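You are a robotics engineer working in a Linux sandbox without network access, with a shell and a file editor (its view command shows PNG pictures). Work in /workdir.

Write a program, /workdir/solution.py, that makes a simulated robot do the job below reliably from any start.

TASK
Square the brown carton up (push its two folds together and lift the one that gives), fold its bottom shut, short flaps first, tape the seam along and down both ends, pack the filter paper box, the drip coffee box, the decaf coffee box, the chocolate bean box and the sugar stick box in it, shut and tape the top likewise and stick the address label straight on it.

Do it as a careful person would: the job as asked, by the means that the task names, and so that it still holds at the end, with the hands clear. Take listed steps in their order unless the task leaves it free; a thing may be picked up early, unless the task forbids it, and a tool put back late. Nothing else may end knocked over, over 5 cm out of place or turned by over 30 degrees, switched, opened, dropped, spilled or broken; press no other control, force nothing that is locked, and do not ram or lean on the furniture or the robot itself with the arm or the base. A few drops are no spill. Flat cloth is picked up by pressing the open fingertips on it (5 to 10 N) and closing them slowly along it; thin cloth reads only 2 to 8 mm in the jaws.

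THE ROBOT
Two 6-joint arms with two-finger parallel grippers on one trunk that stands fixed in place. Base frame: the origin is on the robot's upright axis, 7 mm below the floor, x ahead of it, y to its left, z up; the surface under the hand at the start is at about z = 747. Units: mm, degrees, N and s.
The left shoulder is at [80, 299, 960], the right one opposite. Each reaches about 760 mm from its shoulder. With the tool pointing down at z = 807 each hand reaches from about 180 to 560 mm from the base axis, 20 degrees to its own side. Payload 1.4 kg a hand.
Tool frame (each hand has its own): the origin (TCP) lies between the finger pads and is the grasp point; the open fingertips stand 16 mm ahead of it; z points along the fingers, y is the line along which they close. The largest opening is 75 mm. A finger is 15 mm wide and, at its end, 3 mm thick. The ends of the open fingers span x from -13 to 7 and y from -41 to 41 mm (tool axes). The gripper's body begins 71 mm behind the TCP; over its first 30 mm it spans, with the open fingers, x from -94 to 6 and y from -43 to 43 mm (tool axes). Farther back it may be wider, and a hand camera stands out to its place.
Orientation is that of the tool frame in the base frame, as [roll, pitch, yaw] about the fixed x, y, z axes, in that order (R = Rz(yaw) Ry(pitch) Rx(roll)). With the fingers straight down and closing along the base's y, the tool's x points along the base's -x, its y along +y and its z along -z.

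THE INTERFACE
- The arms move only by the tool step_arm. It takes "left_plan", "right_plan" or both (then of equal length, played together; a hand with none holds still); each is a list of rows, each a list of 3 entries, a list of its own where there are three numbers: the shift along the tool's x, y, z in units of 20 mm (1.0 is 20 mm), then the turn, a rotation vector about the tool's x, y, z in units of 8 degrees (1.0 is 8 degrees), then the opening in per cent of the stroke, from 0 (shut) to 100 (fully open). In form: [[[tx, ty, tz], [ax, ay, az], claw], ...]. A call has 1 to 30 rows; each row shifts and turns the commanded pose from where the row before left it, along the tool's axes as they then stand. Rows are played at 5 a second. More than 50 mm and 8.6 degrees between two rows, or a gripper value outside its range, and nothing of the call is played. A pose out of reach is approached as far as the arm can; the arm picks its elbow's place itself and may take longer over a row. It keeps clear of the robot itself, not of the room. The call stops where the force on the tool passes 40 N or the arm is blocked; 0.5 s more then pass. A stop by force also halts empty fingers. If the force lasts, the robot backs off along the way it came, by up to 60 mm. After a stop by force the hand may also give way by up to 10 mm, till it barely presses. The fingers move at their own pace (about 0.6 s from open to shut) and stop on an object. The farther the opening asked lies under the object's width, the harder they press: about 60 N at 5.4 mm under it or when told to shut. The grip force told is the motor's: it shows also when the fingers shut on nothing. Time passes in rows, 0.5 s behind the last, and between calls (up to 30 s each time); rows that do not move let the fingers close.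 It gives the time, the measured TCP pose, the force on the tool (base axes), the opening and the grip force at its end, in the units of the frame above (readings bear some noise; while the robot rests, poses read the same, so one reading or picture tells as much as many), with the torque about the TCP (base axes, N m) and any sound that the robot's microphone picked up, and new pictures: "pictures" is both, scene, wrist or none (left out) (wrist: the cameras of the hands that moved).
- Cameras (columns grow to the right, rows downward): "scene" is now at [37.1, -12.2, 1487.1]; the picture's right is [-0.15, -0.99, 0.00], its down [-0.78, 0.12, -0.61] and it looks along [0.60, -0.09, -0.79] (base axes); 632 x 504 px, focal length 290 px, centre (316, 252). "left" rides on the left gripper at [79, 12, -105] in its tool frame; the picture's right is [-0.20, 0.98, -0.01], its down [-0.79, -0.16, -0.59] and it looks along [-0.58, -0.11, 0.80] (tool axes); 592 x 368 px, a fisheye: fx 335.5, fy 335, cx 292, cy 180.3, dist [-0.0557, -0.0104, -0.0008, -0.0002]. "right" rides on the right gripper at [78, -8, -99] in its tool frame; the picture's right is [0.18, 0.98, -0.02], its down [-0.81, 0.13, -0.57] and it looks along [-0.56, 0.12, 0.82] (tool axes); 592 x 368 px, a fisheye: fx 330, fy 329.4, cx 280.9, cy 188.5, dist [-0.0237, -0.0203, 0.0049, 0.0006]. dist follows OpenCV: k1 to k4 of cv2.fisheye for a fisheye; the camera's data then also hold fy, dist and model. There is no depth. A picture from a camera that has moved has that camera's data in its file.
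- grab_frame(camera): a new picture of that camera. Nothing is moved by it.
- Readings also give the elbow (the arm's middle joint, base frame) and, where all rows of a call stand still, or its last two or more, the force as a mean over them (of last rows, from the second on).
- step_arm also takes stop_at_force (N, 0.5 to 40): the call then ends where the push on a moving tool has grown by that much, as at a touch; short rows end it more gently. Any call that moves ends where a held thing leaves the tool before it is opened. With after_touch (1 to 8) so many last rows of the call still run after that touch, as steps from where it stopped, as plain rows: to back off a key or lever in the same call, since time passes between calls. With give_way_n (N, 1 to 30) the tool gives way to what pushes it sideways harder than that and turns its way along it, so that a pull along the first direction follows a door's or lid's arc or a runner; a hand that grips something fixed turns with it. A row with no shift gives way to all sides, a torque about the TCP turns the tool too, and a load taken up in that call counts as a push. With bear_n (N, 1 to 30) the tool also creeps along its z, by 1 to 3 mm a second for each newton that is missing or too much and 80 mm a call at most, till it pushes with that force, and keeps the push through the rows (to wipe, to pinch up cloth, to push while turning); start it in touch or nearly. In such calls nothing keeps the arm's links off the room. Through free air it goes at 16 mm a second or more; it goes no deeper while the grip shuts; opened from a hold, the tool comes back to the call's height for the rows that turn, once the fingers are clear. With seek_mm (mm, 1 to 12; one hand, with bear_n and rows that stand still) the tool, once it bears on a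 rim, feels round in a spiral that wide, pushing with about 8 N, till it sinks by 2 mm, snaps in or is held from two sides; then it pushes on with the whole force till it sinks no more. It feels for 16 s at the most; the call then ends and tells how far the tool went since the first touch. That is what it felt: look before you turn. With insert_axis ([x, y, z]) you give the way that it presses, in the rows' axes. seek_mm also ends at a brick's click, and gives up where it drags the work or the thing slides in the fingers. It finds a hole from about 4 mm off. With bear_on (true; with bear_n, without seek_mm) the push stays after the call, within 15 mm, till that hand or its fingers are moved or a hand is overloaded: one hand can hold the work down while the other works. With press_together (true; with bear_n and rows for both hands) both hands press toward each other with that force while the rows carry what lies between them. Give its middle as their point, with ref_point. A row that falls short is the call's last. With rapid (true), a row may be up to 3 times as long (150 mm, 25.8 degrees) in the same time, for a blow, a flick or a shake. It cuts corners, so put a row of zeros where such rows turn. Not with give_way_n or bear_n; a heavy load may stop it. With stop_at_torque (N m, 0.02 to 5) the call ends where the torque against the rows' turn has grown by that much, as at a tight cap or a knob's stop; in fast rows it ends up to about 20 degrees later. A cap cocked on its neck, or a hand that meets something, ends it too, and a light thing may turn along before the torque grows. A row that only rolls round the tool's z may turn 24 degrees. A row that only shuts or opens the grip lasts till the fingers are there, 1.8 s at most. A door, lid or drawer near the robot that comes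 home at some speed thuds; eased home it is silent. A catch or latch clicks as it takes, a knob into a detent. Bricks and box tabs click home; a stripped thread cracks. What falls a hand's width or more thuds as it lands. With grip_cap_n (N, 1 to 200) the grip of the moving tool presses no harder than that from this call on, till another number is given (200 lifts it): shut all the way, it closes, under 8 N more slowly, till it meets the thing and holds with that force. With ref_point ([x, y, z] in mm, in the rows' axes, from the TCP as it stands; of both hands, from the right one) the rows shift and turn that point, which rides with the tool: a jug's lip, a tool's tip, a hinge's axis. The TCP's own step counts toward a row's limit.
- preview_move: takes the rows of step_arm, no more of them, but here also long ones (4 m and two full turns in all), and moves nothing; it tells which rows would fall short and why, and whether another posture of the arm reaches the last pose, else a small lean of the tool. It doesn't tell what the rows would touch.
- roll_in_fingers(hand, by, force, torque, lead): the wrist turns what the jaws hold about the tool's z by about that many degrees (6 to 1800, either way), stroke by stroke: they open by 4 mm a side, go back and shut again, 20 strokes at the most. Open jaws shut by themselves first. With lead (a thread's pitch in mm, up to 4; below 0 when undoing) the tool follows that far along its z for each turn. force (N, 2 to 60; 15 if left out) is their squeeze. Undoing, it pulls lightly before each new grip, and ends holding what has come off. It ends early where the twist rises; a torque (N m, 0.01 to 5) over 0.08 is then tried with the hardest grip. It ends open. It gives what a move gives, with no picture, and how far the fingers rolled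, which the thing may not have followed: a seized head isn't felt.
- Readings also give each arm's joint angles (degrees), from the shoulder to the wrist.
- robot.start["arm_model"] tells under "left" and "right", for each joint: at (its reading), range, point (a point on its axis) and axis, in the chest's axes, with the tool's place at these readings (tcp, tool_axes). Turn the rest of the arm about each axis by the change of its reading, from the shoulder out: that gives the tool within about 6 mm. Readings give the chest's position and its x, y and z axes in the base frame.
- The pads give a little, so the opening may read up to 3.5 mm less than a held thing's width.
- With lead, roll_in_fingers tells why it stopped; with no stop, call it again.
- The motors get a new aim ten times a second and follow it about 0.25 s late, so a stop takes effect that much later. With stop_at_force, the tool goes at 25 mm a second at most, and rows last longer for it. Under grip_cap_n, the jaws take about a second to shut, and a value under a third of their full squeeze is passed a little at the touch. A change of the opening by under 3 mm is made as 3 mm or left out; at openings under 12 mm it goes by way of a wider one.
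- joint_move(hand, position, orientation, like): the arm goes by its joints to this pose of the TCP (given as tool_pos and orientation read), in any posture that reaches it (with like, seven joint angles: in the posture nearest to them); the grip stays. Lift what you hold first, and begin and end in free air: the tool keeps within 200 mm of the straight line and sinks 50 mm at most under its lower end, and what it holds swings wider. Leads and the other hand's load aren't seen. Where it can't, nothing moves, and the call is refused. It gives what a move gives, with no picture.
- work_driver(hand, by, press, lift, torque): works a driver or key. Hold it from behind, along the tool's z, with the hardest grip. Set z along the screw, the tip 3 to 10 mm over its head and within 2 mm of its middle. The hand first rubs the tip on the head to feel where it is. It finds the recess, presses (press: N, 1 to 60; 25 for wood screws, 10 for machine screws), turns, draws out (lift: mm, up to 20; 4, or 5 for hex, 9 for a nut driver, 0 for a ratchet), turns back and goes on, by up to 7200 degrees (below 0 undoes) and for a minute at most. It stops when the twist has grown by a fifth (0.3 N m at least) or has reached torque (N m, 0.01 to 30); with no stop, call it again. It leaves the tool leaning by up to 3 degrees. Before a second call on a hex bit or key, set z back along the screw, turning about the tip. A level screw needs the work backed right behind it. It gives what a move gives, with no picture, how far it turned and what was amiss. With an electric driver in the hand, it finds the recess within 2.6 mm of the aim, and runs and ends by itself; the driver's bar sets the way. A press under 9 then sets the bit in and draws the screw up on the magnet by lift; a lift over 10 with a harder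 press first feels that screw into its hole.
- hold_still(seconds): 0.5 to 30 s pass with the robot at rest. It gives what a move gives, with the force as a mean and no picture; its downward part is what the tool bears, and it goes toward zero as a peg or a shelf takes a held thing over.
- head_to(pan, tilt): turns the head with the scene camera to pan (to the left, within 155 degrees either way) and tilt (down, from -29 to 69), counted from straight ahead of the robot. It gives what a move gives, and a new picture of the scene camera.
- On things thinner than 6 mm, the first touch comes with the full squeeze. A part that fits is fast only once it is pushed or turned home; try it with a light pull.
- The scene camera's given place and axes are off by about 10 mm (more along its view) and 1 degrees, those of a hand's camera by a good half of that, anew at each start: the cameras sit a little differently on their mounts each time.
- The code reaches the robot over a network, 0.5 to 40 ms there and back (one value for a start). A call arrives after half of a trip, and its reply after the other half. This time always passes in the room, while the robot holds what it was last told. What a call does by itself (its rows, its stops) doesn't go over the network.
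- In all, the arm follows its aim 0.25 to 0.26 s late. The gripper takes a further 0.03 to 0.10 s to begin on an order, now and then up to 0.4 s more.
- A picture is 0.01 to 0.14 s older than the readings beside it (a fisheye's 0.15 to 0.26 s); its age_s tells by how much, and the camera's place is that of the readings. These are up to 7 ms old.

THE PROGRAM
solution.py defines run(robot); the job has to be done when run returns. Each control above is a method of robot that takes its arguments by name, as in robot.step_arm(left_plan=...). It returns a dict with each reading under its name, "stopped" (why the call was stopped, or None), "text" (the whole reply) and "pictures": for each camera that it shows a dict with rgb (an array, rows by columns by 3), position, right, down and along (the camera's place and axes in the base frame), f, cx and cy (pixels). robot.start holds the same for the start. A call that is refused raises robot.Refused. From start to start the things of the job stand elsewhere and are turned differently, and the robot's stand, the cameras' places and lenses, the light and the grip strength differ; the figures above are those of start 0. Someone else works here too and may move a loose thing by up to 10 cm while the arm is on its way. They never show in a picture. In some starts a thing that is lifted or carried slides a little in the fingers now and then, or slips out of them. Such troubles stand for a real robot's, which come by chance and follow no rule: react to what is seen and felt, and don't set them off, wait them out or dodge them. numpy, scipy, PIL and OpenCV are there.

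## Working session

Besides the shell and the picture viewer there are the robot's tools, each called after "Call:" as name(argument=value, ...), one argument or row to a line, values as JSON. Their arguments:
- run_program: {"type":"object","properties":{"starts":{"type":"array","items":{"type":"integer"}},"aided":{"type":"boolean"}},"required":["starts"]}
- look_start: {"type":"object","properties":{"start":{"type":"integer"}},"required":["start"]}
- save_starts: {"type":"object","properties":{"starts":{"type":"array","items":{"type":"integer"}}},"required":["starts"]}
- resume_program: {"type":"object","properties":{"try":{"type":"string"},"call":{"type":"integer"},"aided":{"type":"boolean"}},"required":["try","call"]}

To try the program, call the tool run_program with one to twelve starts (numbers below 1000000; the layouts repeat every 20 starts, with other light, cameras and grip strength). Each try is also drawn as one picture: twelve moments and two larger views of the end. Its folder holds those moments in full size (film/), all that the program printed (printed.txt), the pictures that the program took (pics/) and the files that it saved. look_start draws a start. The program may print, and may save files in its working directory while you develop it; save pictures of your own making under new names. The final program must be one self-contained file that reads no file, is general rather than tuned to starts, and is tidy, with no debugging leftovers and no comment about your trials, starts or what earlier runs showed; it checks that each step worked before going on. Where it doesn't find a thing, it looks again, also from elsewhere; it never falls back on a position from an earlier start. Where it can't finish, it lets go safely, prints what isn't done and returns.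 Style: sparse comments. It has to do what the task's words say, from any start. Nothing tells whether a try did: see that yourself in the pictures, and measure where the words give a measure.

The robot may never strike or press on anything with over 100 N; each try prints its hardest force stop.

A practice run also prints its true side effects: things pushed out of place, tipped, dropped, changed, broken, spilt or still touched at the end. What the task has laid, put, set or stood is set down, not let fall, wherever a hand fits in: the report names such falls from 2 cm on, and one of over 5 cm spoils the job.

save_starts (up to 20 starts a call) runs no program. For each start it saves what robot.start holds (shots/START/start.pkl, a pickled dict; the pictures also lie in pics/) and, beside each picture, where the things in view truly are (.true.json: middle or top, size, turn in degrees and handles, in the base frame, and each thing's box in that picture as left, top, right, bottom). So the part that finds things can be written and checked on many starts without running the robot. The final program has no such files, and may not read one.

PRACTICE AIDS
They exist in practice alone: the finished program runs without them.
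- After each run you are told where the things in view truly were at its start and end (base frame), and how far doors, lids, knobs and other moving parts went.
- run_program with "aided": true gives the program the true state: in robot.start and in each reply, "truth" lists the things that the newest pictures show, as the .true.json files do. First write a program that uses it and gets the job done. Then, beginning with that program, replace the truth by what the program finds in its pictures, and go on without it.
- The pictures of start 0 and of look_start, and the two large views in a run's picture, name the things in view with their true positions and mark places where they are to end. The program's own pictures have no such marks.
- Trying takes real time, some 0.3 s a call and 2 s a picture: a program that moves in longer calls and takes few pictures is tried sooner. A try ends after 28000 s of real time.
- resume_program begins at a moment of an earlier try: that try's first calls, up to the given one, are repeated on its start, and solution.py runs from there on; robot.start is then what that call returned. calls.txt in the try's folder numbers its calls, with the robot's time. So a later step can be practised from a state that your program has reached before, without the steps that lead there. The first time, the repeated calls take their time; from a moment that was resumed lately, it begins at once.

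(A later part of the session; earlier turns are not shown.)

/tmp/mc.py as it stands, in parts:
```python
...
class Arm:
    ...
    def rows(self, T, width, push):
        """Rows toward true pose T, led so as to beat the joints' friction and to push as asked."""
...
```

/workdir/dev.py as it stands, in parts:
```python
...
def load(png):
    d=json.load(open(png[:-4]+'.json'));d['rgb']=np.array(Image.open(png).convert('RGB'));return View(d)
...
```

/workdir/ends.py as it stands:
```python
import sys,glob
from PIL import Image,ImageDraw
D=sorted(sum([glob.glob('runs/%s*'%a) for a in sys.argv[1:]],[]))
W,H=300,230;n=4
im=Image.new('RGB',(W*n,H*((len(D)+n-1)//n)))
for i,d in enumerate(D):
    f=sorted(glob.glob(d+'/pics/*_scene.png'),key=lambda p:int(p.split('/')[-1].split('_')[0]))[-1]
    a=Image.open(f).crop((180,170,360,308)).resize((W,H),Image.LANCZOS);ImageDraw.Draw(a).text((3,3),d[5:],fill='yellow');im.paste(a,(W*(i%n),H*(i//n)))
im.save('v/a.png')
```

Call:
run_program(
  starts=[900,901,902,903,904,905,906,907,908,909,910,911],
)

```text
start 900: the program ran to its end; ended at 1560 s after 783 calls; force stops 0; side effects: none; picture: runs/117_start900/film.png
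truly, at the start (base frame, mm): brown carton middle [436.0, 54.0, 736.0], turned -94.0 degrees; filter paper box middle [618.0, 102.0, 748.0], turned 123.0 degrees; brown carton inside top [392.0, 57.0, 813.0], turned -94.0 degrees; drip coffee box middle [556.0, 224.0, 754.0], turned -10.0 degrees; decaf coffee box middle [620.0, 367.0, 754.0], turned 90.0 degrees; chocolate bean box middle [439.0, 298.0, 751.0], turned 178.0 degrees; sugar stick box middle [324.0, 360.0, 749.0], turned 8.0 degrees; address label middle [374.0, -428.0, 810.0], turned -94.0 degrees; brown carton back bottom flap middle [338.0, -90.0, 745.0], turned to 0.0 degrees (shut 90.0, open 0.0); brown carton back wall middle [427.0, -95.0, 745.0], turned to 178.0 degrees (shut 90.0, open 0.0); brown carton front bottom flap middle [348.0, 60.0, 736.0], turned to 0.0 degrees (shut 90.0, open 0.0); brown carton left bottom flap middle [354.0, 95.0, 743.0], turned to 0.0 degrees (shut 90.0, open 0.0); brown carton back top flap middle [516.0, -101.0, 745.0], turned to 0.0 degrees (shut 90.0, open 0.0); brown carton left wall middle [439.0, 89.0, 743.0], turned to 2.0 degrees (shut 90.0, open 0.0); red tape gun middle [468.0, -283.0, 763.0], turned 6.0 degrees; brown carton front top flap middle [525.0, 49.0, 736.0], turned to 0.0 degrees (shut 90.0, open 0.0)
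truly, at the end (base frame, mm): address label middle [463.0, 101.0, 839.0], turned -3.0 degrees; label feeder middle [407.0, -430.0, 772.0], turned -94.0 degrees; slate coaster middle [440.0, 673.0, 738.0], turned 35.0 degrees; roast sample tin middle [350.0, -766.0, 765.0], turned -94.0 degrees; red tape gun middle [471.0, -283.0, 763.0], turned 8.0 degrees; brown carton left top flap middle [496.0, 179.0, 834.0], turned to 89.9 degrees (shut 90.0, open 0.0); riser knob middle [440.0, -768.0, 743.0], turned -94.0 degrees; roast sample tin middle [345.0, -841.0, 765.0], turned -94.0 degrees
truly, parts that move: brown carton back bottom flap turns from 90 (shut) to 0 (open) degrees: 0 at the start, -1.4 to 90.9 on the way, 90.1 at the end; brown carton back wall turns from 90 (shut) to 0 (open) degrees: 178 at the start, 45 to 178 on the way, 88.9 at the end; brown carton front bottom flap turns from 90 (shut) to 0 (open) degrees: 0 at the start, -4.3 to 90.8 on the way, 90.1 at the end; brown carton left bottom flap turns from 90 (shut) to 0 (open) degrees: 0 at the start, 0 to 165.9 on the way, 90 at the end; brown carton back top flap turns from 90 (shut) to 0 (open) degrees: 0 at the start, 0 to 90.3 on the way, 90.3 at the end; brown carton left wall turns from 90 (shut) to 0 (open) degrees: 2 at the start, 2 to 101.6 on the way, 91.1 at the end; brown carton front top flap turns from 90 (shut) to 0 (open) degrees: 0 at the start, 0 to 90.3 on the way, 90.2 at the end; brown carton left top flap turns from 90 (shut) to 0 (open) degrees: 0 at the start, 0 to 109.4 on the way, 89.9 at the end
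The carton is packed, taped and labelled.

start 901: the program ran to its end; ended at 1606 s after 787 calls; force stops 0; side effects: none; picture: runs/117_start901/film.png
truly, at the start (base frame, mm): brown carton middle [354.0, 103.0, 741.0], turned -84.0 degrees; filter paper box middle [308.0, 304.0, 753.0], turned 111.0 degrees; brown carton inside top [310.0, 98.0, 817.0], turned -84.0 degrees; drip coffee box middle [225.0, 457.0, 759.0], turned -135.0 degrees; decaf coffee box middle [415.0, 260.0, 759.0], turned 167.0 degrees; chocolate bean box middle [363.0, 435.0, 756.0], turned 42.0 degrees; sugar stick box middle [210.0, 302.0, 754.0], turned -25.0 degrees; address label middle [371.0, -383.0, 814.0], turned -84.0 degrees; brown carton back bottom flap middle [281.0, -55.0, 750.0], turned to 0.0 degrees (shut 90.0, open 0.0); brown carton front bottom flap middle [266.0, 94.0, 741.0], turned to 0.0 degrees (shut 90.0, open 0.0); brown carton left bottom flap middle [266.0, 129.0, 747.0], turned to 0.0 degrees (shut 90.0, open 0.0); brown carton back wall middle [369.0, -46.0, 750.0], turned to 178.0 degrees (shut 90.0, open 0.0); brown carton left wall middle [351.0, 138.0, 747.0], turned to 2.0 degrees (shut 90.0, open 0.0); brown carton back top flap middle [458.0, -38.0, 750.0], turned to 0.0 degrees (shut 90.0, open 0.0); brown carton front top flap middle [443.0, 112.0, 741.0], turned to 0.0 degrees (shut 90.0, open 0.0); brown carton left top flap middle [435.0, 146.0, 747.0], turned to 0.0 degrees (shut 90.0, open 0.0)
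truly, at the end (base frame, mm): address label middle [465.0, 100.0, 844.0], turned -3.0 degrees; label feeder middle [404.0, -380.0, 776.0], turned -84.0 degrees; slate coaster middle [331.0, 737.0, 743.0], turned -48.0 degrees; roast sample tin middle [402.0, -721.0, 770.0], turned -84.0 degrees; red tape gun middle [436.0, -228.0, 768.0], turned 6.0 degrees; roast sample tin middle [409.0, -795.0, 770.0], turned -84.0 degrees; brown carton left top flap middle [489.0, 178.0, 838.0], turned to 90.0 degrees (shut 90.0, open 0.0); riser knob middle [491.0, -708.0, 748.0], turned -84.0 degrees
truly, parts that move: brown carton back bottom flap turns from 90 (shut) to 0 (open) degrees: 0 at the start, -1.4 to 90.7 on the way, 90.1 at the end; brown carton front bottom flap turns from 90 (shut) to 0 (open) degrees: 0 at the start, -3.9 to 90.6 on the way, 90.1 at the end; brown carton left bottom flap turns from 90 (shut) to 0 (open) degrees: 0 at the start, 0 to 166 on the way, 89.9 at the end; brown carton back wall turns from 90 (shut) to 0 (open) degrees: 178 at the start, 45 to 178 on the way, 88.8 at the end; brown carton left wall turns from 90 (shut) to 0 (open) degrees: 2 at the start, 2 to 106.4 on the way, 91.2 at the end; brown carton back top flap turns from 90 (shut) to 0 (open) degrees: 0 at the start, -1.4 to 90.3 on the way, 90.3 at the end; brown carton front top flap turns from 90 (shut) to 0 (open) degrees: 0 at the start, -0.2 to 90.3 on the way, 90.2 at the end; brown carton left top flap turns from 90 (shut) to 0 (open) degrees: 0 at the start, 0 to 110.5 on the way, 90 at the end
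The carton is packed, taped and labelled.

start 902: the program ran to its end; ended at 1637 s after 811 calls; force stops 0; side effects: none; picture: runs/117_start902/film.png
truly, at the start (base frame, mm): brown carton middle [474.0, 69.0, 749.0], turned -86.0 degrees; filter paper box middle [576.0, 374.0, 761.0], turned -96.0 degrees; brown carton inside top [429.0, 66.0, 826.0], turned -86.0 degrees; drip coffee box middle [398.0, 393.0, 767.0], turned 10.0 degrees; decaf coffee box middle [638.0, 207.0, 767.0], turned 67.0 degrees; chocolate bean box middle [309.0, 209.0, 764.0], turned 112.0 degrees; sugar stick box middle [455.0, 257.0, 762.0], turned 112.0 degrees; address label middle [472.0, -417.0, 823.0], turned -86.0 degrees; brown carton back bottom flap middle [394.0, -86.0, 758.0], turned to 0.0 degrees (shut 90.0, open 0.0); brown carton front bottom flap middle [385.0, 63.0, 749.0], turned to 0.0 degrees (shut 90.0, open 0.0); brown carton left bottom flap middle [387.0, 98.0, 756.0], turned to 0.0 degrees (shut 90.0, open 0.0); brown carton back wall middle [483.0, -81.0, 758.0], turned to 178.0 degrees (shut 90.0, open 0.0); brown carton left wall middle [471.0, 104.0, 756.0], turned to 2.0 degrees (shut 90.0, open 0.0); brown carton back top flap middle [571.0, -76.0, 758.0], turned to 0.0 degrees (shut 90.0, open 0.0); brown carton front top flap middle [562.0, 74.0, 749.0], turned to 0.0 degrees (shut 90.0, open 0.0); brown carton left top flap middle [556.0, 109.0, 756.0], turned to 0.0 degrees (shut 90.0, open 0.0)
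truly, at the end (base frame, mm): address label middle [460.0, 100.0, 852.0], turned -2.0 degrees; label feeder middle [504.0, -415.0, 785.0], turned -86.0 degrees; slate coaster middle [390.0, 739.0, 751.0], turned -12.0 degrees; roast sample tin middle [489.0, -756.0, 778.0], turned -86.0 degrees
truly, parts that move: brown carton back bottom flap turns from 90 (shut) to 0 (open) degrees: 0 at the start, -1.8 to 90.6 on the way, 90 at the end; brown carton front bottom flap turns from 90 (shut) to 0 (open) degrees: 0 at the start, -4.8 to 90.6 on the way, 90.1 at the end; brown carton left bottom flap turns from 90 (shut) to 0 (open) degrees: 0 at the start, -1 to 164.9 on the way, 89.9 at the end; brown carton back wall turns from 90 (shut) to 0 (open) degrees: 178 at the start, 45 to 178 on the way, 88.9 at the end; brown carton left wall turns from 90 (shut) to 0 (open) degrees: 2 at the start, 2 to 135 on the way, 91.1 at the end; brown carton back top flap turns from 90 (shut) to 0 (open) degrees: 0 at the start, 0 to 90.3 on the way, 90.3 at the end; brown carton front top flap turns from 90 (shut) to 0 (open) degrees: 0 at the start, -0.5 to 90.3 on the way, 90.2 at the end; brown carton left top flap turns from 90 (shut) to 0 (open) degrees: 0 at the start, -0.3 to 111.3 on the way, 90 at the end
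Trouble: stopped in row 10 (right hand): the arm was blocked; the commanded pose is now the measured one.
The carton is packed, taped and labelled.

start 903: the program ran to its end; ended at 1615 s after 791 calls; force stops 0; side effects: none; picture: runs/117_start903/film.png
truly, at the start (base frame, mm): filter paper box middle [716.0, 393.0, 764.0], turned -115.0 degrees; brown carton inside top [426.0, 255.0, 828.0], turned -113.0 degrees; drip coffee box middle [608.0, 492.0, 770.0], turned 43.0 degrees; decaf coffee box middle [312.0, 315.0, 770.0], turned -84.0 degrees; chocolate bean box middle [344.0, 473.0, 767.0], turned 62.0 degrees; sugar stick box middle [660.0, 116.0, 765.0], turned 47.0 degrees; address label middle [539.0, -366.0, 825.0], turned -76.0 degrees; red tape gun middle [467.0, -182.0, 779.0], turned -4.0 degrees; label feeder middle [571.0, -358.0, 787.0], turned -76.0 degrees; brown carton left bottom flap middle [403.0, 303.0, 758.0], turned to 0.0 degrees (shut 90.0, open 0.0); roast sample tin middle [475.0, -684.0, 781.0], turned -87.0 degrees; brown carton front bottom flap middle [386.0, 272.0, 752.0], turned to 0.0 degrees (shut 90.0, open 0.0); slate coaster middle [387.0, 821.0, 754.0], turned 25.0 degrees
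truly, at the end (base frame, mm): address label middle [458.0, 99.0, 855.0], turned -2.0 degrees; roast sample tin middle [475.0, -684.0, 781.0], turned -87.0 degrees; label feeder middle [571.0, -358.0, 787.0], turned -76.0 degrees; roast sample tin middle [479.0, -759.0, 781.0], turned -87.0 degrees; brown carton left top flap middle [488.0, 178.0, 849.0], turned to 90.0 degrees (shut 90.0, open 0.0)
truly, parts that move: brown carton left bottom flap turns from 90 (shut) to 0 (open) degrees: 0 at the start, 0 to 165.5 on the way, 89.9 at the end; brown carton front bottom flap turns from 90 (shut) to 0 (open) degrees: 0 at the start, -4 to 90.6 on the way, 90.1 at the end; brown carton left wall turns from 90 (shut) to 0 (open) degrees: 2 at the start, 2 to 134.4 on the way, 92.3 at the end; brown carton back bottom flap turns from 90 (shut) to 0 (open) degrees: 0 at the start, -1.4 to 90.6 on the way, 90.1 at the end; brown carton right bottom flap turns from 90 (shut) to 0 (open) degrees: -0 at the start, -0 to 169 on the way, 89.8 at the end; brown carton back wall turns from 90 (shut) to 0 (open) degrees: 178 at the start, 45.6 to 178 on the way, 88.9 at the end; brown carton right wall turns from 90 (shut) to 0 (open) degrees: 2 at the start, 2 to 134.4 on the way, 91.1 at the end; brown carton left top flap turns from 90 (shut) to 0 (open) degrees: 0 at the start, 0 to 111.1 on the way, 90 at the end
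The carton is packed, taped and labelled.

start 904: the program ran to its end; ended at 1484 s after 731 calls; force stops 0; side effects: none; picture: runs/117_start904/film.png
truly, at the start (base frame, mm): brown carton middle [341.0, 190.0, 733.0], turned -76.0 degrees; filter paper box middle [581.0, 535.0, 745.0], turned -145.0 degrees; brown carton inside top [297.0, 180.0, 809.0], turned -76.0 degrees; drip coffee box middle [589.0, 383.0, 751.0], turned 47.0 degrees; decaf coffee box middle [331.0, 420.0, 751.0], turned 13.0 degrees; chocolate bean box middle [456.0, 446.0, 748.0], turned -18.0 degrees; sugar stick box middle [461.0, 378.0, 746.0], turned 176.0 degrees; address label middle [306.0, -327.0, 806.0], turned -80.0 degrees; brown carton back bottom flap middle [291.0, 23.0, 742.0], turned to 0.0 degrees (shut 90.0, open 0.0); brown carton back wall middle [377.0, 45.0, 742.0], turned to 178.0 degrees (shut 90.0, open 0.0); brown carton front bottom flap middle [254.0, 169.0, 733.0], turned to 0.0 degrees (shut 90.0, open 0.0); brown carton left bottom flap middle [250.0, 204.0, 739.0], turned to 0.0 degrees (shut 90.0, open 0.0); brown carton back top flap middle [463.0, 66.0, 742.0], turned to 0.0 degrees (shut 90.0, open 0.0); brown carton left wall middle [332.0, 224.0, 739.0], turned to 2.0 degrees (shut 90.0, open 0.0); brown carton front top flap middle [427.0, 212.0, 733.0], turned to 0.0 degrees (shut 90.0, open 0.0); red tape gun middle [466.0, -151.0, 760.0], turned -11.0 degrees
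truly, at the end (base frame, mm): address label middle [461.0, 98.0, 836.0], turned -4.0 degrees; label feeder middle [338.0, -322.0, 768.0], turned -80.0 degrees; roast sample tin middle [417.0, -635.0, 762.0], turned -89.0 degrees; roast sample tin middle [418.0, -710.0, 762.0], turned -89.0 degrees; riser knob middle [507.0, -629.0, 740.0], turned -89.0 degrees; roast sample tin middle [419.0, -785.0, 762.0], turned -89.0 degrees; riser knob middle [508.0, -682.0, 740.0], turned -89.0 degrees; brown carton left top flap middle [491.0, 176.0, 830.0], turned to 90.0 degrees (shut 90.0, open 0.0)
truly, parts that move: brown carton back bottom flap turns from 90 (shut) to 0 (open) degrees: 0 at the start, -1.4 to 90.6 on the way, 90.1 at the end; brown carton back wall turns from 90 (shut) to 0 (open) degrees: 178 at the start, 45 to 178 on the way, 88.9 at the end; brown carton front bottom flap turns from 90 (shut) to 0 (open) degrees: 0 at the start, -4.5 to 90.6 on the way, 90.1 at the end; brown carton left bottom flap turns from 90 (shut) to 0 (open) degrees: 0 at the start, 0 to 164.9 on the way, 89.9 at the end; brown carton back top flap turns from 90 (shut) to 0 (open) degrees: 0 at the start, -0.2 to 90.3 on the way, 90.3 at the end; brown carton left wall turns from 90 (shut) to 0 (open) degrees: 2 at the start, 2 to 112.9 on the way, 92.4 at the end; brown carton front top flap turns from 90 (shut) to 0 (open) degrees: 0 at the start, -0.3 to 90.3 on the way, 90.2 at the end; brown carton left top flap turns from 90 (shut) to 0 (open) degrees: 0 at the start, 0 to 110.3 on the way, 90 at the end
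The carton is packed, taped and labelled.

start 905: the program ran to its end; ended at 1875 s after 956 calls; force stops 0; side effects: none; picture: runs/117_start905/film.png
truly, at the start (base frame, mm): filter paper box middle [680.0, 321.0, 757.0], turned 69.0 degrees; brown carton inside top [367.0, 112.0, 822.0], turned -103.0 degrees; drip coffee box middle [343.0, 291.0, 763.0], turned -86.0 degrees; decaf coffee box middle [473.0, 336.0, 763.0], turned 34.0 degrees; chocolate bean box middle [635.0, 135.0, 760.0], turned 59.0 degrees; sugar stick box middle [591.0, 24.0, 758.0], turned 164.0 degrees; address label middle [415.0, -429.0, 818.0], turned -120.0 degrees; brown carton left bottom flap middle [336.0, 155.0, 752.0], turned to 0.0 degrees (shut 90.0, open 0.0); label feeder middle [444.0, -446.0, 781.0], turned -120.0 degrees; brown carton front bottom flap middle [324.0, 122.0, 745.0], turned to 0.0 degrees (shut 90.0, open 0.0); brown carton left wall middle [419.0, 136.0, 752.0], turned to 2.0 degrees (shut 90.0, open 0.0); brown carton left top flap middle [501.0, 117.0, 752.0], turned to 0.0 degrees (shut 90.0, open 0.0); red tape gun middle [449.0, -255.0, 772.0], turned -12.0 degrees; brown carton front top flap middle [497.0, 82.0, 745.0], turned to 0.0 degrees (shut 90.0, open 0.0); brown carton back bottom flap middle [291.0, -24.0, 754.0], turned to 0.0 degrees (shut 90.0, open 0.0); brown carton back wall middle [378.0, -44.0, 754.0], turned to 178.0 degrees (shut 90.0, open 0.0)
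truly, at the end (base frame, mm): address label middle [461.0, 98.0, 848.0], turned -5.0 degrees; label feeder middle [444.0, -446.0, 781.0], turned -120.0 degrees; roast sample tin middle [290.0, -715.0, 774.0], turned -97.0 degrees; riser knob middle [380.0, -722.0, 752.0], turned -97.0 degrees; roast sample tin middle [281.0, -790.0, 774.0], turned -97.0 degrees; riser post middle [463.0, -739.0, 805.0], turned -97.0 degrees; riser knob middle [373.0, -775.0, 752.0], turned -97.0 degrees; red tape gun middle [443.0, -249.0, 772.0], turned -8.0 degrees; brown carton left top flap middle [494.0, 176.0, 843.0], turned to 89.9 degrees (shut 90.0, open 0.0); riser post middle [458.0, -787.0, 805.0], turned -97.0 degrees; roast sample tin middle [272.0, -864.0, 774.0], turned -97.0 degrees
truly, parts that move: brown carton left bottom flap turns from 90 (shut) to 0 (open) degrees: 0 at the start, 0 to 164 on the way, 90 at the end; brown carton front bottom flap turns from 90 (shut) to 0 (open) degrees: 0 at the start, -5.3 to 90.6 on the way, 90 at the end; brown carton left wall turns from 90 (shut) to 0 (open) degrees: 2 at the start, 2 to 106.6 on the way, 91.1 at the end; brown carton left top flap turns from 90 (shut) to 0 (open) degrees: 0 at the start, 0 to 111.7 on the way, 89.9 at the end; brown carton front top flap turns from 90 (shut) to 0 (open) degrees: 0 at the start, -0.1 to 90.3 on the way, 90.2 at the end; brown carton back bottom flap turns from 90 (shut) to 0 (open) degrees: 0 at the start, -1.4 to 90.6 on the way, 90 at the end; brown carton back wall turns from 90 (shut) to 0 (open) degrees: 178 at the start, 45 to 178 on the way, 88.9 at the end; brown carton right wall turns from 90 (shut) to 0 (open) degrees: 2 at the start, 2 to 135 on the way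, 91.1 at the end
Trouble: stopped in row 11 (left hand): the held thing left the tool; the commanded pose is now the measured one.
Trouble: stopped in row 16 (left hand): the held thing left the tool; the commanded pose is now the measured one.
Trouble: stopped in row 6 (right hand): the held thing left the tool; the commanded pose is now the measured one.
Trouble: the tape does not take on the carton.
The carton is packed, taped and labelled.

start 906: the program ran to its end; ended at 1659 s after 839 calls; force stops 0; side effects: none; picture: runs/117_start906/film.png
truly, at the start (base frame, mm): brown carton middle [415.0, 77.0, 743.0], turned -81.0 degrees; filter paper box middle [663.0, 354.0, 756.0], turned 68.0 degrees; brown carton inside top [371.0, 70.0, 820.0], turned -81.0 degrees; drip coffee box middle [302.0, 304.0, 762.0], turned 71.0 degrees; decaf coffee box middle [536.0, 330.0, 762.0], turned 80.0 degrees; chocolate bean box middle [607.0, -2.0, 759.0], turned -75.0 degrees; sugar stick box middle [418.0, 398.0, 757.0], turned -88.0 degrees; address label middle [374.0, -393.0, 817.0], turned -118.0 degrees; label feeder middle [403.0, -408.0, 779.0], turned -118.0 degrees; red tape gun middle [447.0, -233.0, 771.0], turned -10.0 degrees; brown carton left bottom flap middle [326.0, 99.0, 750.0], turned to 0.0 degrees (shut 90.0, open 0.0); brown carton left wall middle [410.0, 111.0, 750.0], turned to 2.0 degrees (shut 90.0, open 0.0); brown carton front bottom flap middle [327.0, 63.0, 743.0], turned to 0.0 degrees (shut 90.0, open 0.0); brown carton left top flap middle [494.0, 124.0, 750.0], turned to 0.0 degrees (shut 90.0, open 0.0); brown carton right bottom flap middle [359.0, -119.0, 746.0], turned to -0.0 degrees (shut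 90.0, open 0.0); roast sample tin middle [378.0, -723.0, 773.0], turned -91.0 degrees
truly, at the end (base frame, mm): address label middle [461.0, 99.0, 846.0], turned -3.0 degrees; label feeder middle [403.0, -408.0, 779.0], turned -118.0 degrees; roast sample tin middle [378.0, -723.0, 773.0], turned -91.0 degrees; slate coaster middle [433.0, 709.0, 746.0], turned 44.0 degrees; roast sample tin middle [376.0, -798.0, 773.0], turned -91.0 degrees; red tape gun middle [451.0, -233.0, 771.0], turned -11.0 degrees; riser knob middle [468.0, -720.0, 751.0], turned -91.0 degrees; brown carton left top flap middle [491.0, 180.0, 841.0], turned to 89.9 degrees (shut 90.0, open 0.0)
truly, parts that move: brown carton left bottom flap turns from 90 (shut) to 0 (open) degrees: 0 at the start, 0 to 166.1 on the way, 90 at the end; brown carton left wall turns from 90 (shut) to 0 (open) degrees: 2 at the start, 2 to 135 on the way, 91.1 at the end; brown carton front bottom flap turns from 90 (shut) to 0 (open) degrees: 0 at the start, -4.4 to 90.7 on the way, 90 at the end; brown carton left top flap turns from 90 (shut) to 0 (open) degrees: 0 at the start, 0 to 110.4 on the way, 89.9 at the end; brown carton right bottom flap turns from 90 (shut) to 0 (open) degrees: -0 at the start, -0 to 169.2 on the way, 89.8 at the end; brown carton back bottom flap turns from 90 (shut) to 0 (open) degrees: 0 at the start, -1.4 to 90.7 on the way, 90 at the end; brown carton right wall turns from 90 (shut) to 0 (open) degrees: 2 at the start, 2 to 135 on the way, 91.1 at the end; brown carton front top flap turns from 90 (shut) to 0 (open) degrees: 0 at the start, -0.6 to 90.3 on the way, 90.2 at the end
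Trouble: stopped in row 9 (right hand): the held thing left the tool; the commanded pose is now the measured one.
Trouble: stopped in row 7 (right hand): the held thing left the tool; the commanded pose is now the measured one.
The carton is packed, taped and labelled.

start 907: the program ran to its end; ended at 1758 s after 856 calls; force stops 0; side effects: none; picture: runs/117_start907/film.png
truly, at the start (base frame, mm): filter paper box middle [532.0, 593.0, 748.0], turned 11.0 degrees; brown carton inside top [494.0, 243.0, 813.0], turned -117.0 degrees; drip coffee box middle [362.0, 331.0, 754.0], turned 91.0 degrees; decaf coffee box middle [548.0, 450.0, 754.0], turned -42.0 degrees; chocolate bean box middle [418.0, 573.0, 751.0], turned -76.0 degrees; sugar stick box middle [717.0, 562.0, 749.0], turned -6.0 degrees; address label middle [415.0, -304.0, 809.0], turned -100.0 degrees; brown carton right bottom flap middle [373.0, 98.0, 738.0], turned to -0.0 degrees (shut 90.0, open 0.0); brown carton back bottom flap middle [386.0, 131.0, 745.0], turned to 0.0 degrees (shut 90.0, open 0.0); brown carton back wall middle [464.0, 90.0, 745.0], turned to 178.0 degrees (shut 90.0, open 0.0); brown carton back top flap middle [543.0, 49.0, 745.0], turned to 0.0 degrees (shut 90.0, open 0.0); brown carton left bottom flap middle [474.0, 293.0, 742.0], turned to 0.0 degrees (shut 90.0, open 0.0); brown carton front bottom flap middle [454.0, 264.0, 736.0], turned to 0.0 degrees (shut 90.0, open 0.0); red tape gun middle [556.0, -143.0, 763.0], turned -24.0 degrees; brown carton left wall middle [549.0, 254.0, 742.0], turned to 2.0 degrees (shut 90.0, open 0.0); label feeder middle [448.0, -310.0, 772.0], turned -100.0 degrees
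truly, at the end (base frame, mm): address label middle [461.0, 97.0, 839.0], turned -2.0 degrees; label feeder middle [448.0, -310.0, 772.0], turned -100.0 degrees; roast sample tin middle [479.0, -610.0, 765.0], turned -90.0 degrees; roast sample tin middle [479.0, -685.0, 765.0], turned -90.0 degrees
truly, parts that move: brown carton right bottom flap turns from 90 (shut) to 0 (open) degrees: -0 at the start, -0 to 168.7 on the way, 89.7 at the end; brown carton back bottom flap turns from 90 (shut) to 0 (open) degrees: 0 at the start, -1.5 to 90.6 on the way, 90 at the end; brown carton back wall turns from 90 (shut) to 0 (open) degrees: 178 at the start, 45 to 178 on the way, 89.1 at the end; brown carton back top flap turns from 90 (shut) to 0 (open) degrees: 0 at the start, -1.3 to 90.3 on the way, 90.3 at the end; brown carton left bottom flap turns from 90 (shut) to 0 (open) degrees: 0 at the start, 0 to 163 on the way, 89.9 at the end; brown carton front bottom flap turns from 90 (shut) to 0 (open) degrees: 0 at the start, -1.3 to 90.6 on the way, 90 at the end; brown carton left wall turns from 90 (shut) to 0 (open) degrees: 2 at the start, 2 to 135 on the way, 90.9 at the end; brown carton left top flap turns from 90 (shut) to 0 (open) degrees: 0 at the start, 0 to 109.2 on the way, 90 at the end
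Trouble: stopped in row 5 (left hand): the held thing left the tool; the commanded pose is now the measured one.
Trouble: the decaf coffee box does not go down into its place.
The carton is packed, taped and labelled.

start 908: the program ran to its end; ended at 1632 s after 785 calls; force stops 0; side effects: none; picture: runs/117_start908/film.png
truly, at the start (base frame, mm): filter paper box middle [657.0, -17.0, 763.0], turned 79.0 degrees; brown carton inside top [455.0, 143.0, 828.0], turned -115.0 degrees; drip coffee box middle [442.0, 455.0, 769.0], turned -165.0 degrees; decaf coffee box middle [717.0, 367.0, 769.0], turned -49.0 degrees; chocolate bean box middle [690.0, 193.0, 766.0], turned 107.0 degrees; sugar stick box middle [381.0, 359.0, 764.0], turned 69.0 degrees; address label middle [367.0, -433.0, 824.0], turned -115.0 degrees; label feeder middle [397.0, -447.0, 787.0], turned -115.0 degrees; brown carton left bottom flap middle [434.0, 192.0, 758.0], turned to 0.0 degrees (shut 90.0, open 0.0); brown carton front bottom flap middle [415.0, 161.0, 751.0], turned to 0.0 degrees (shut 90.0, open 0.0); brown carton back bottom flap middle [353.0, 25.0, 760.0], turned to 0.0 degrees (shut 90.0, open 0.0); brown carton left wall middle [511.0, 156.0, 758.0], turned to 2.0 degrees (shut 90.0, open 0.0); red tape gun middle [463.0, -267.0, 778.0], turned -16.0 degrees; brown carton right bottom flap middle [341.0, -8.0, 754.0], turned to -0.0 degrees (shut 90.0, open 0.0); brown carton back wall middle [433.0, -12.0, 760.0], turned to 178.0 degrees (shut 90.0, open 0.0); brown carton left top flap middle [588.0, 120.0, 758.0], turned to 0.0 degrees (shut 90.0, open 0.0)
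truly, at the end (base frame, mm): address label middle [460.0, 100.0, 854.0], turned -4.0 degrees; label feeder middle [397.0, -447.0, 787.0], turned -115.0 degrees; roast sample tin middle [421.0, -752.0, 780.0], turned -92.0 degrees; red tape gun middle [467.0, -262.0, 778.0], turned -14.0 degrees; brown carton left top flap middle [491.0, 178.0, 849.0], turned to 90.0 degrees (shut 90.0, open 0.0)
truly, parts that move: brown carton left bottom flap turns from 90 (shut) to 0 (open) degrees: 0 at the start, 0 to 164.4 on the way, 89.9 at the end; brown carton front bottom flap turns from 90 (shut) to 0 (open) degrees: 0 at the start, -4.9 to 90.7 on the way, 90.1 at the end; brown carton back bottom flap turns from 90 (shut) to 0 (open) degrees: 0 at the start, -1.6 to 90.8 on the way, 90.1 at the end; brown carton left wall turns from 90 (shut) to 0 (open) degrees: 2 at the start, 2 to 108.1 on the way, 91.1 at the end; brown carton right bottom flap turns from 90 (shut) to 0 (open) degrees: -0 at the start, -0 to 168.7 on the way, 89.7 at the end; brown carton back wall turns from 90 (shut) to 0 (open) degrees: 178 at the start, 45 to 178 on the way, 88.9 at the end; brown carton left top flap turns from 90 (shut) to 0 (open) degrees: 0 at the start, 0 to 109.9 on the way, 90 at the end; brown carton right wall turns from 90 (shut) to 0 (open) degrees: 2 at the start, 2 to 135 on the way, 91.1 at the end
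The carton is packed, taped and labelled.

start 909: the program ran to its end; ended at 1583 s after 779 calls; force stops 0; side effects: none; picture: runs/117_start909/film.png
truly, at the start (base frame, mm): brown carton middle [366.0, 93.0, 750.0], turned -99.0 degrees; filter paper box middle [404.0, 397.0, 762.0], turned -178.0 degrees; brown carton inside top [322.0, 100.0, 826.0], turned -99.0 degrees; drip coffee box middle [315.0, 480.0, 768.0], turned -75.0 degrees; decaf coffee box middle [260.0, 307.0, 768.0], turned -156.0 degrees; chocolate bean box middle [590.0, 344.0, 765.0], turned 56.0 degrees; sugar stick box middle [449.0, 294.0, 763.0], turned -65.0 degrees; address label middle [419.0, -400.0, 823.0], turned -72.0 degrees; brown carton back bottom flap middle [255.0, -41.0, 759.0], turned to 0.0 degrees (shut 90.0, open 0.0); brown carton back wall middle [342.0, -55.0, 759.0], turned to 178.0 degrees (shut 90.0, open 0.0); brown carton right bottom flap middle [253.0, -76.0, 752.0], turned to -0.0 degrees (shut 90.0, open 0.0); brown carton front bottom flap middle [278.0, 107.0, 750.0], turned to 0.0 degrees (shut 90.0, open 0.0); brown carton left bottom flap middle [288.0, 141.0, 756.0], turned to 0.0 degrees (shut 90.0, open 0.0); brown carton back top flap middle [430.0, -69.0, 759.0], turned to 0.0 degrees (shut 90.0, open 0.0); brown carton left wall middle [372.0, 128.0, 756.0], turned to 2.0 degrees (shut 90.0, open 0.0); brown carton front top flap middle [454.0, 79.0, 750.0], turned to 0.0 degrees (shut 90.0, open 0.0)
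truly, at the end (base frame, mm): address label middle [460.0, 101.0, 853.0], turned -3.0 degrees; label feeder middle [450.0, -390.0, 785.0], turned -72.0 degrees; roast sample tin middle [408.0, -715.0, 779.0], turned -87.0 degrees; slate coaster middle [313.0, 777.0, 752.0], turned -36.0 degrees; roast sample tin middle [412.0, -790.0, 779.0], turned -87.0 degrees; brown carton left top flap middle [491.0, 178.0, 847.0], turned to 90.0 degrees (shut 90.0, open 0.0); riser knob middle [497.0, -706.0, 757.0], turned -87.0 degrees
truly, parts that move: brown carton back bottom flap turns from 90 (shut) to 0 (open) degrees: 0 at the start, -1.4 to 90.6 on the way, 90.1 at the end; brown carton back wall turns from 90 (shut) to 0 (open) degrees: 178 at the start, 45 to 178 on the way, 88.9 at the end; brown carton right bottom flap turns from 90 (shut) to 0 (open) degrees: -0 at the start, -0 to 168.6 on the way, 89.7 at the end; brown carton front bottom flap turns from 90 (shut) to 0 (open) degrees: 0 at the start, -4.9 to 90.6 on the way, 90.1 at the end; brown carton left bottom flap turns from 90 (shut) to 0 (open) degrees: 0 at the start, 0 to 165.1 on the way, 89.9 at the end; brown carton back top flap turns from 90 (shut) to 0 (open) degrees: 0 at the start, 0 to 90.3 on the way, 90.3 at the end; brown carton left wall turns from 90 (shut) to 0 (open) degrees: 2 at the start, 2 to 135 on the way, 91.1 at the end; brown carton front top flap turns from 90 (shut) to 0 (open) degrees: 0 at the start, -0.6 to 90.3 on the way, 90.2 at the end
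The carton is packed, taped and labelled.

start 910: the program ran to its end; ended at 1670 s after 816 calls; force stops 0; side effects: none; picture: runs/117_start910/film.png
truly, at the start (base frame, mm): brown carton middle [391.0, 27.0, 732.0], turned -94.0 degrees; filter paper box middle [277.0, 240.0, 744.0], turned 21.0 degrees; brown carton inside top [347.0, 30.0, 809.0], turned -94.0 degrees; drip coffee box middle [318.0, 398.0, 750.0], turned 101.0 degrees; decaf coffee box middle [520.0, 273.0, 750.0], turned -7.0 degrees; chocolate bean box middle [475.0, 165.0, 747.0], turned -22.0 degrees; sugar stick box middle [514.0, 363.0, 745.0], turned 55.0 degrees; address label middle [320.0, -512.0, 805.0], turned -88.0 degrees; label feeder middle [353.0, -510.0, 768.0], turned -88.0 degrees; red tape gun middle [348.0, -298.0, 759.0], turned -3.0 degrees; slate coaster middle [395.0, 657.0, 734.0], turned -47.0 degrees; brown carton right bottom flap middle [293.0, -151.0, 734.0], turned to -0.0 degrees (shut 90.0, open 0.0); size sign middle [567.0, 644.0, 765.0], turned -78.0 degrees; brown carton right wall middle [377.0, -158.0, 734.0], turned to 2.0 degrees (shut 90.0, open 0.0); brown carton back bottom flap middle [291.0, -116.0, 741.0], turned to 0.0 degrees (shut 90.0, open 0.0); brown carton back wall middle [380.0, -123.0, 741.0], turned to 178.0 degrees (shut 90.0, open 0.0)
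truly, at the end (base frame, mm): address label middle [460.0, 96.0, 835.0], turned -4.0 degrees; label feeder middle [353.0, -510.0, 768.0], turned -88.0 degrees; red tape gun middle [370.0, -296.0, 759.0], turned -1.0 degrees; slate coaster middle [395.0, 657.0, 734.0], turned -47.0 degrees; roast sample tin middle [231.0, -794.0, 761.0], turned -96.0 degrees; riser knob middle [321.0, -800.0, 739.0], turned -96.0 degrees; riser post middle [404.0, -816.0, 792.0], turned -96.0 degrees; roast sample tin middle [223.0, -869.0, 761.0], turned -96.0 degrees; brown carton left top flap middle [490.0, 175.0, 829.0], turned to 89.9 degrees (shut 90.0, open 0.0)
truly, parts that move: brown carton right bottom flap turns from 90 (shut) to 0 (open) degrees: -0 at the start, -0 to 168.9 on the way, 89.8 at the end; brown carton right wall turns from 90 (shut) to 0 (open) degrees: 2 at the start, 2 to 135 on the way, 91.1 at the end; brown carton back bottom flap turns from 90 (shut) to 0 (open) degrees: 0 at the start, -1.5 to 90.6 on the way, 90.1 at the end; brown carton back wall turns from 90 (shut) to 0 (open) degrees: 178 at the start, 45 to 178 on the way, 88.9 at the end; brown carton back top flap turns from 90 (shut) to 0 (open) degrees: 0 at the start, 0 to 90.3 on the way, 90.2 at the end; brown carton left bottom flap turns from 90 (shut) to 0 (open) degrees: 0 at the start, 0 to 165.9 on the way, 89.9 at the end; brown carton left wall turns from 90 (shut) to 0 (open) degrees: 2 at the start, 2 to 135 on the way, 91.1 at the end; brown carton front bottom flap turns from 90 (shut) to 0 (open) degrees: 0 at the start, -4.6 to 90.6 on the way, 90.1 at the end
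The carton is packed, taped and labelled.

start 911: the program ran to its end; ended at 1626 s after 827 calls; force stops 0; side effects: none; picture: runs/117_start911/film.png
truly, at the start (base frame, mm): brown carton middle [444.0, 29.0, 751.0], turned -73.0 degrees; filter paper box middle [346.0, 245.0, 763.0], turned -111.0 degrees; brown carton inside top [401.0, 16.0, 827.0], turned -73.0 degrees; drip coffee box middle [657.0, 179.0, 769.0], turned -15.0 degrees; decaf coffee box middle [597.0, 368.0, 769.0], turned -159.0 degrees; chocolate bean box middle [489.0, 391.0, 766.0], turned 97.0 degrees; sugar stick box middle [518.0, 215.0, 764.0], turned 179.0 degrees; address label middle [537.0, -470.0, 824.0], turned -102.0 degrees; red tape gun middle [493.0, -291.0, 778.0], turned 3.0 degrees; label feeder middle [570.0, -477.0, 786.0], turned -102.0 degrees; brown carton right bottom flap middle [417.0, -173.0, 753.0], turned to -0.0 degrees (shut 90.0, open 0.0); slate coaster middle [421.0, 711.0, 753.0], turned -52.0 degrees; brown carton back bottom flap middle [403.0, -141.0, 760.0], turned to 0.0 degrees (shut 90.0, open 0.0); brown carton back wall middle [488.0, -115.0, 760.0], turned to 178.0 degrees (shut 90.0, open 0.0); roast sample tin middle [396.0, -780.0, 780.0], turned -92.0 degrees
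truly, at the end (base frame, mm): address label middle [461.0, 99.0, 854.0], turned -3.0 degrees; slate coaster middle [421.0, 711.0, 753.0], turned -52.0 degrees; label feeder middle [570.0, -477.0, 786.0], turned -102.0 degrees; roast sample tin middle [396.0, -780.0, 780.0], turned -92.0 degrees; red tape gun middle [505.0, -293.0, 778.0], turned 5.0 degrees; brown carton left top flap middle [491.0, 178.0, 848.0], turned to 89.9 degrees (shut 90.0, open 0.0)
truly, parts that move: brown carton right bottom flap turns from 90 (shut) to 0 (open) degrees: -0 at the start, -0 to 168.7 on the way, 89.8 at the end; brown carton back bottom flap turns from 90 (shut) to 0 (open) degrees: 0 at the start, -1.7 to 90.6 on the way, 90.1 at the end; brown carton back wall turns from 90 (shut) to 0 (open) degrees: 178 at the start, 45 to 178 on the way, 89 at the end; brown carton left wall turns from 90 (shut) to 0 (open) degrees: 2 at the start, 2 to 135 on the way, 91 at the end; brown carton left bottom flap turns from 90 (shut) to 0 (open) degrees: 0 at the start, 0 to 163.7 on the way, 90 at the end; brown carton left top flap turns from 90 (shut) to 0 (open) degrees: 0 at the start, 0 to 111.8 on the way, 89.9 at the end; brown carton front bottom flap turns from 90 (shut) to 0 (open) degrees: 0 at the start, -5.3 to 90.6 on the way, 90.1 at the end; brown carton front top flap turns from 90 (shut) to 0 (open) degrees: 0 at the start, 0 to 90.3 on the way, 90.2 at the end
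Trouble: stopped in row 5 (right hand): the held thing left the tool; the commanded pose is now the measured one.
Trouble: the decaf coffee box is not where it was.
The carton is packed, taped and labelled.
```

```bash
cd /workdir; python3 packed.py 117 && cp v/a.png v/b.png; python3 ends.py 117; cat packed.py; for s in 905 907; do ls runs/117_start$s/pics/*.png | tail -14 | xargs -n1 basename | tr '\n' ' '; echo; done
```

```text
import sys,glob,numpy as np
from PIL import Image,ImageDraw
import colorsys,cv2
D=sorted(sum([glob.glob('runs/%s*'%a) for a in sys.argv[1:]],[]))
W,H=400,200;n=3
im=Image.new('RGB',(W*n,H*((len(D)+n-1)//n)))
num=lambda p:int(p.split('/')[-1].split('_')[0])
for i,d in enumerate(D):
    F=sorted(glob.glob(d+'/pics/*.png'),key=num)
    R=[k for k,f in enumerate(F) if 'right' in f]
    L=[k for k,f in enumerate(F) if 'left' in f]
    gaps=[(sum(a<l<b for l in L),a,b) for a,b in zip(R,R[1:]) if num(F[a])>300]
    _,a,b=max(gaps)
    k=max(l for l in L if l<b)
    f=F[k+2]
    a=Image.open(f).crop((60,170,400,340)).resize((W,H),Image.LANCZOS);ImageDraw.Draw(a).text((3,3),d[5:]+' %d'%num(f),fill='yellow');im.paste(a,(W*(i%n),H*(i//n)))
im.save('v/a.png')
911_scene.png 920_left.png 921_scene.png 934_scene.png 935_scene.png 936_scene.png 937_scene.png 949_scene.png 965_scene.png 966_scene.png 984_scene.png 985_scene.png 992_scene.png 993_scene.png 
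805_scene.png 815_left.png 816_scene.png 831_scene.png 832_scene.png 833_scene.png 834_scene.png 848_scene.png 861_scene.png 862_scene.png 880_scene.png 881_scene.png 888_scene.png 889_scene.png 
```

View /workdir/v/a.png

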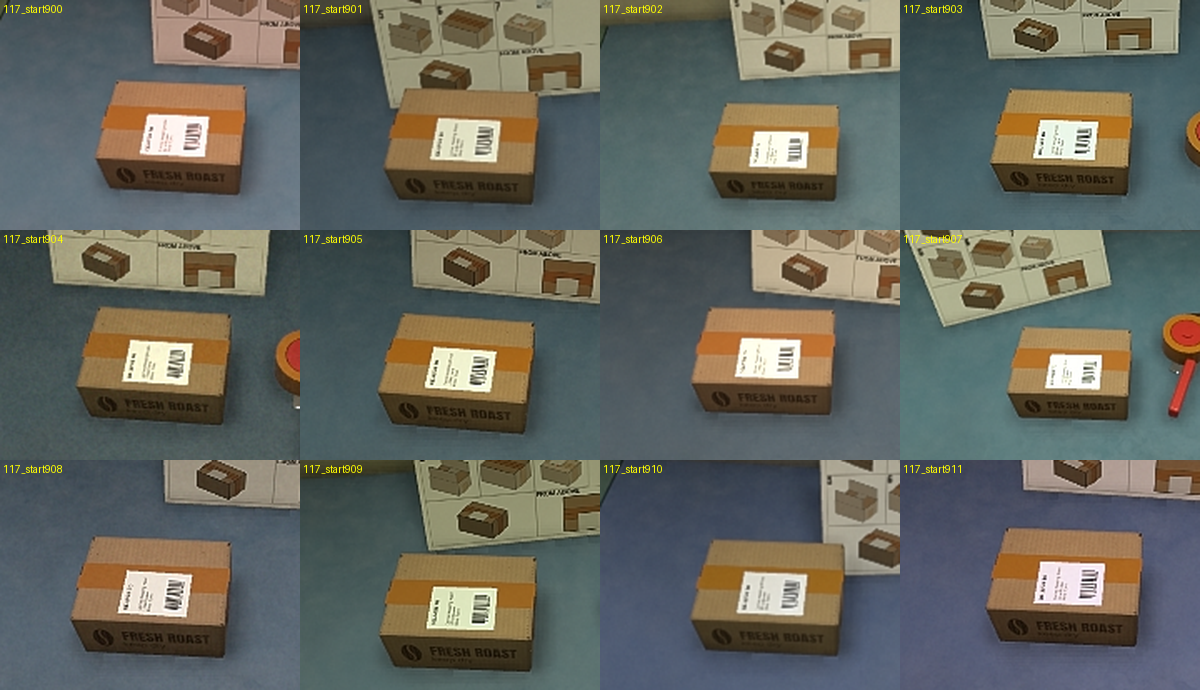

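View /workdir/v/b.png

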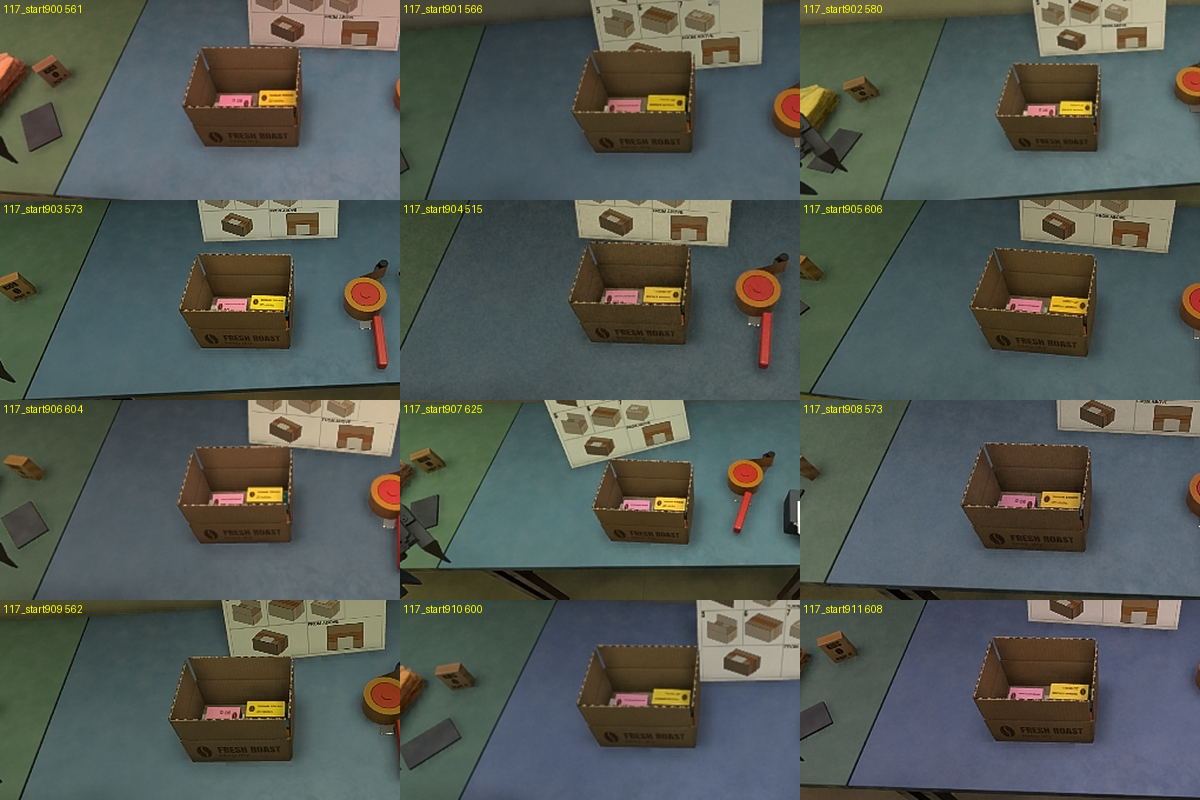

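```bash
cd /workdir && cat > /tmp/lab.py <<'E'
import glob,json,numpy as np,cv2
from PIL import Image
Z=dict(zip(range(900,912),(839,844,852,855,836,848,846,839,854,853,835,854)))
tiles=[]
for s,z in Z.items():
    f=sorted(glob.glob(f'runs/117_start{s}/pics/*scene.png'),key=lambda p:int(p.split('/')[-1].split('_')[0]))[-1]
    d=json.load(open(f[:-3]+'json'));rgb=np.array(Image.open(f).convert('RGB'))
    X,Y=np.meshgrid(np.arange(600,350,-1.),np.arange(260,-60,-1.),indexing='ij')
    P=np.stack([X,Y,0*X+z],-1)-d['position'];w=P@d['along']
    top=cv2.remap(rgb,(d['cx']+d['f']*(P@d['right'])/w).astype('f4'),(d['cy']+d['f']*(P@d['down'])/w).astype('f4'),cv2.INTER_CUBIC).astype(float)
    b=top[...,2];m=(b>0.5*(np.percentile(b[120:165,130:190],80)+np.median(b[60:85,90:230]))).astype('u1');m[:85]=0;m[200:]=0;m[:,:85]=0;m[:,240:]=0
    m=cv2.morphologyEx(m,cv2.MORPH_CLOSE,np.ones((9,9)));c=max(cv2.findContours(m,0,1)[0],key=cv2.contourArea);x0,y0,W,H=cv2.boundingRect(c)
    def edge(img,rows,cols,sign):
        g=sign*np.gradient(cv2.GaussianBlur(img,(0,0),1.2),axis=0);r=g[rows[0]:rows[1],cols].argmax(0)+rows[0];k=np.ones(len(r),bool)
        for _ in range(3): p=np.polyfit(cols[k],r[k],1);k=np.abs(np.polyval(p,cols)-r)<2.5
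        return -np.degrees(np.arctan(p[0]))
    cols=np.arange(x0+10,x0+W-10);mid=x0+W//2
    lab=(edge(b,(y0-4,y0+10),cols,1)+edge(b,(y0+H-10,y0+H+4),cols,-1))/2
    car=edge(top[...,0]-b,(15,75),np.arange(mid-90,mid+95),1)
    print(s,'label %.1f carton %.1f diff %.1f'%(lab,car,lab-car))
E
python3 /tmp/lab.py; grep -ln "inspect\|end wall\|ends(" exp/*.py old/*.py 2>/dev/null | head; grep -n -A14 "def inspect" exp/*.py | head -40
```

```text
900 label -3.2 carton -2.7 diff -0.4
901 label -3.2 carton -2.6 diff -0.5
902 label -0.2 carton -1.3 diff 1.1
903 label -2.8 carton -2.2 diff -0.6
904 label -3.6 carton -3.0 diff -0.6
905 label -4.9 carton -5.3 diff 0.3
906 label -1.4 carton 18.9 diff -20.3
907 label -1.5 carton -2.0 diff 0.5
908 label -4.3 carton -2.9 diff -1.4
909 label -2.0 carton -2.0 diff 0.0
910 label -2.9 carton -2.5 diff -0.4
911 label 0.5 carton -2.6 diff 3.1
old/solution_092.py
old/solution_098.py
old/solution_101.py
old/solution_105.py
old/solution_109.py
old/solution_113.py
old/solution_117.py
```

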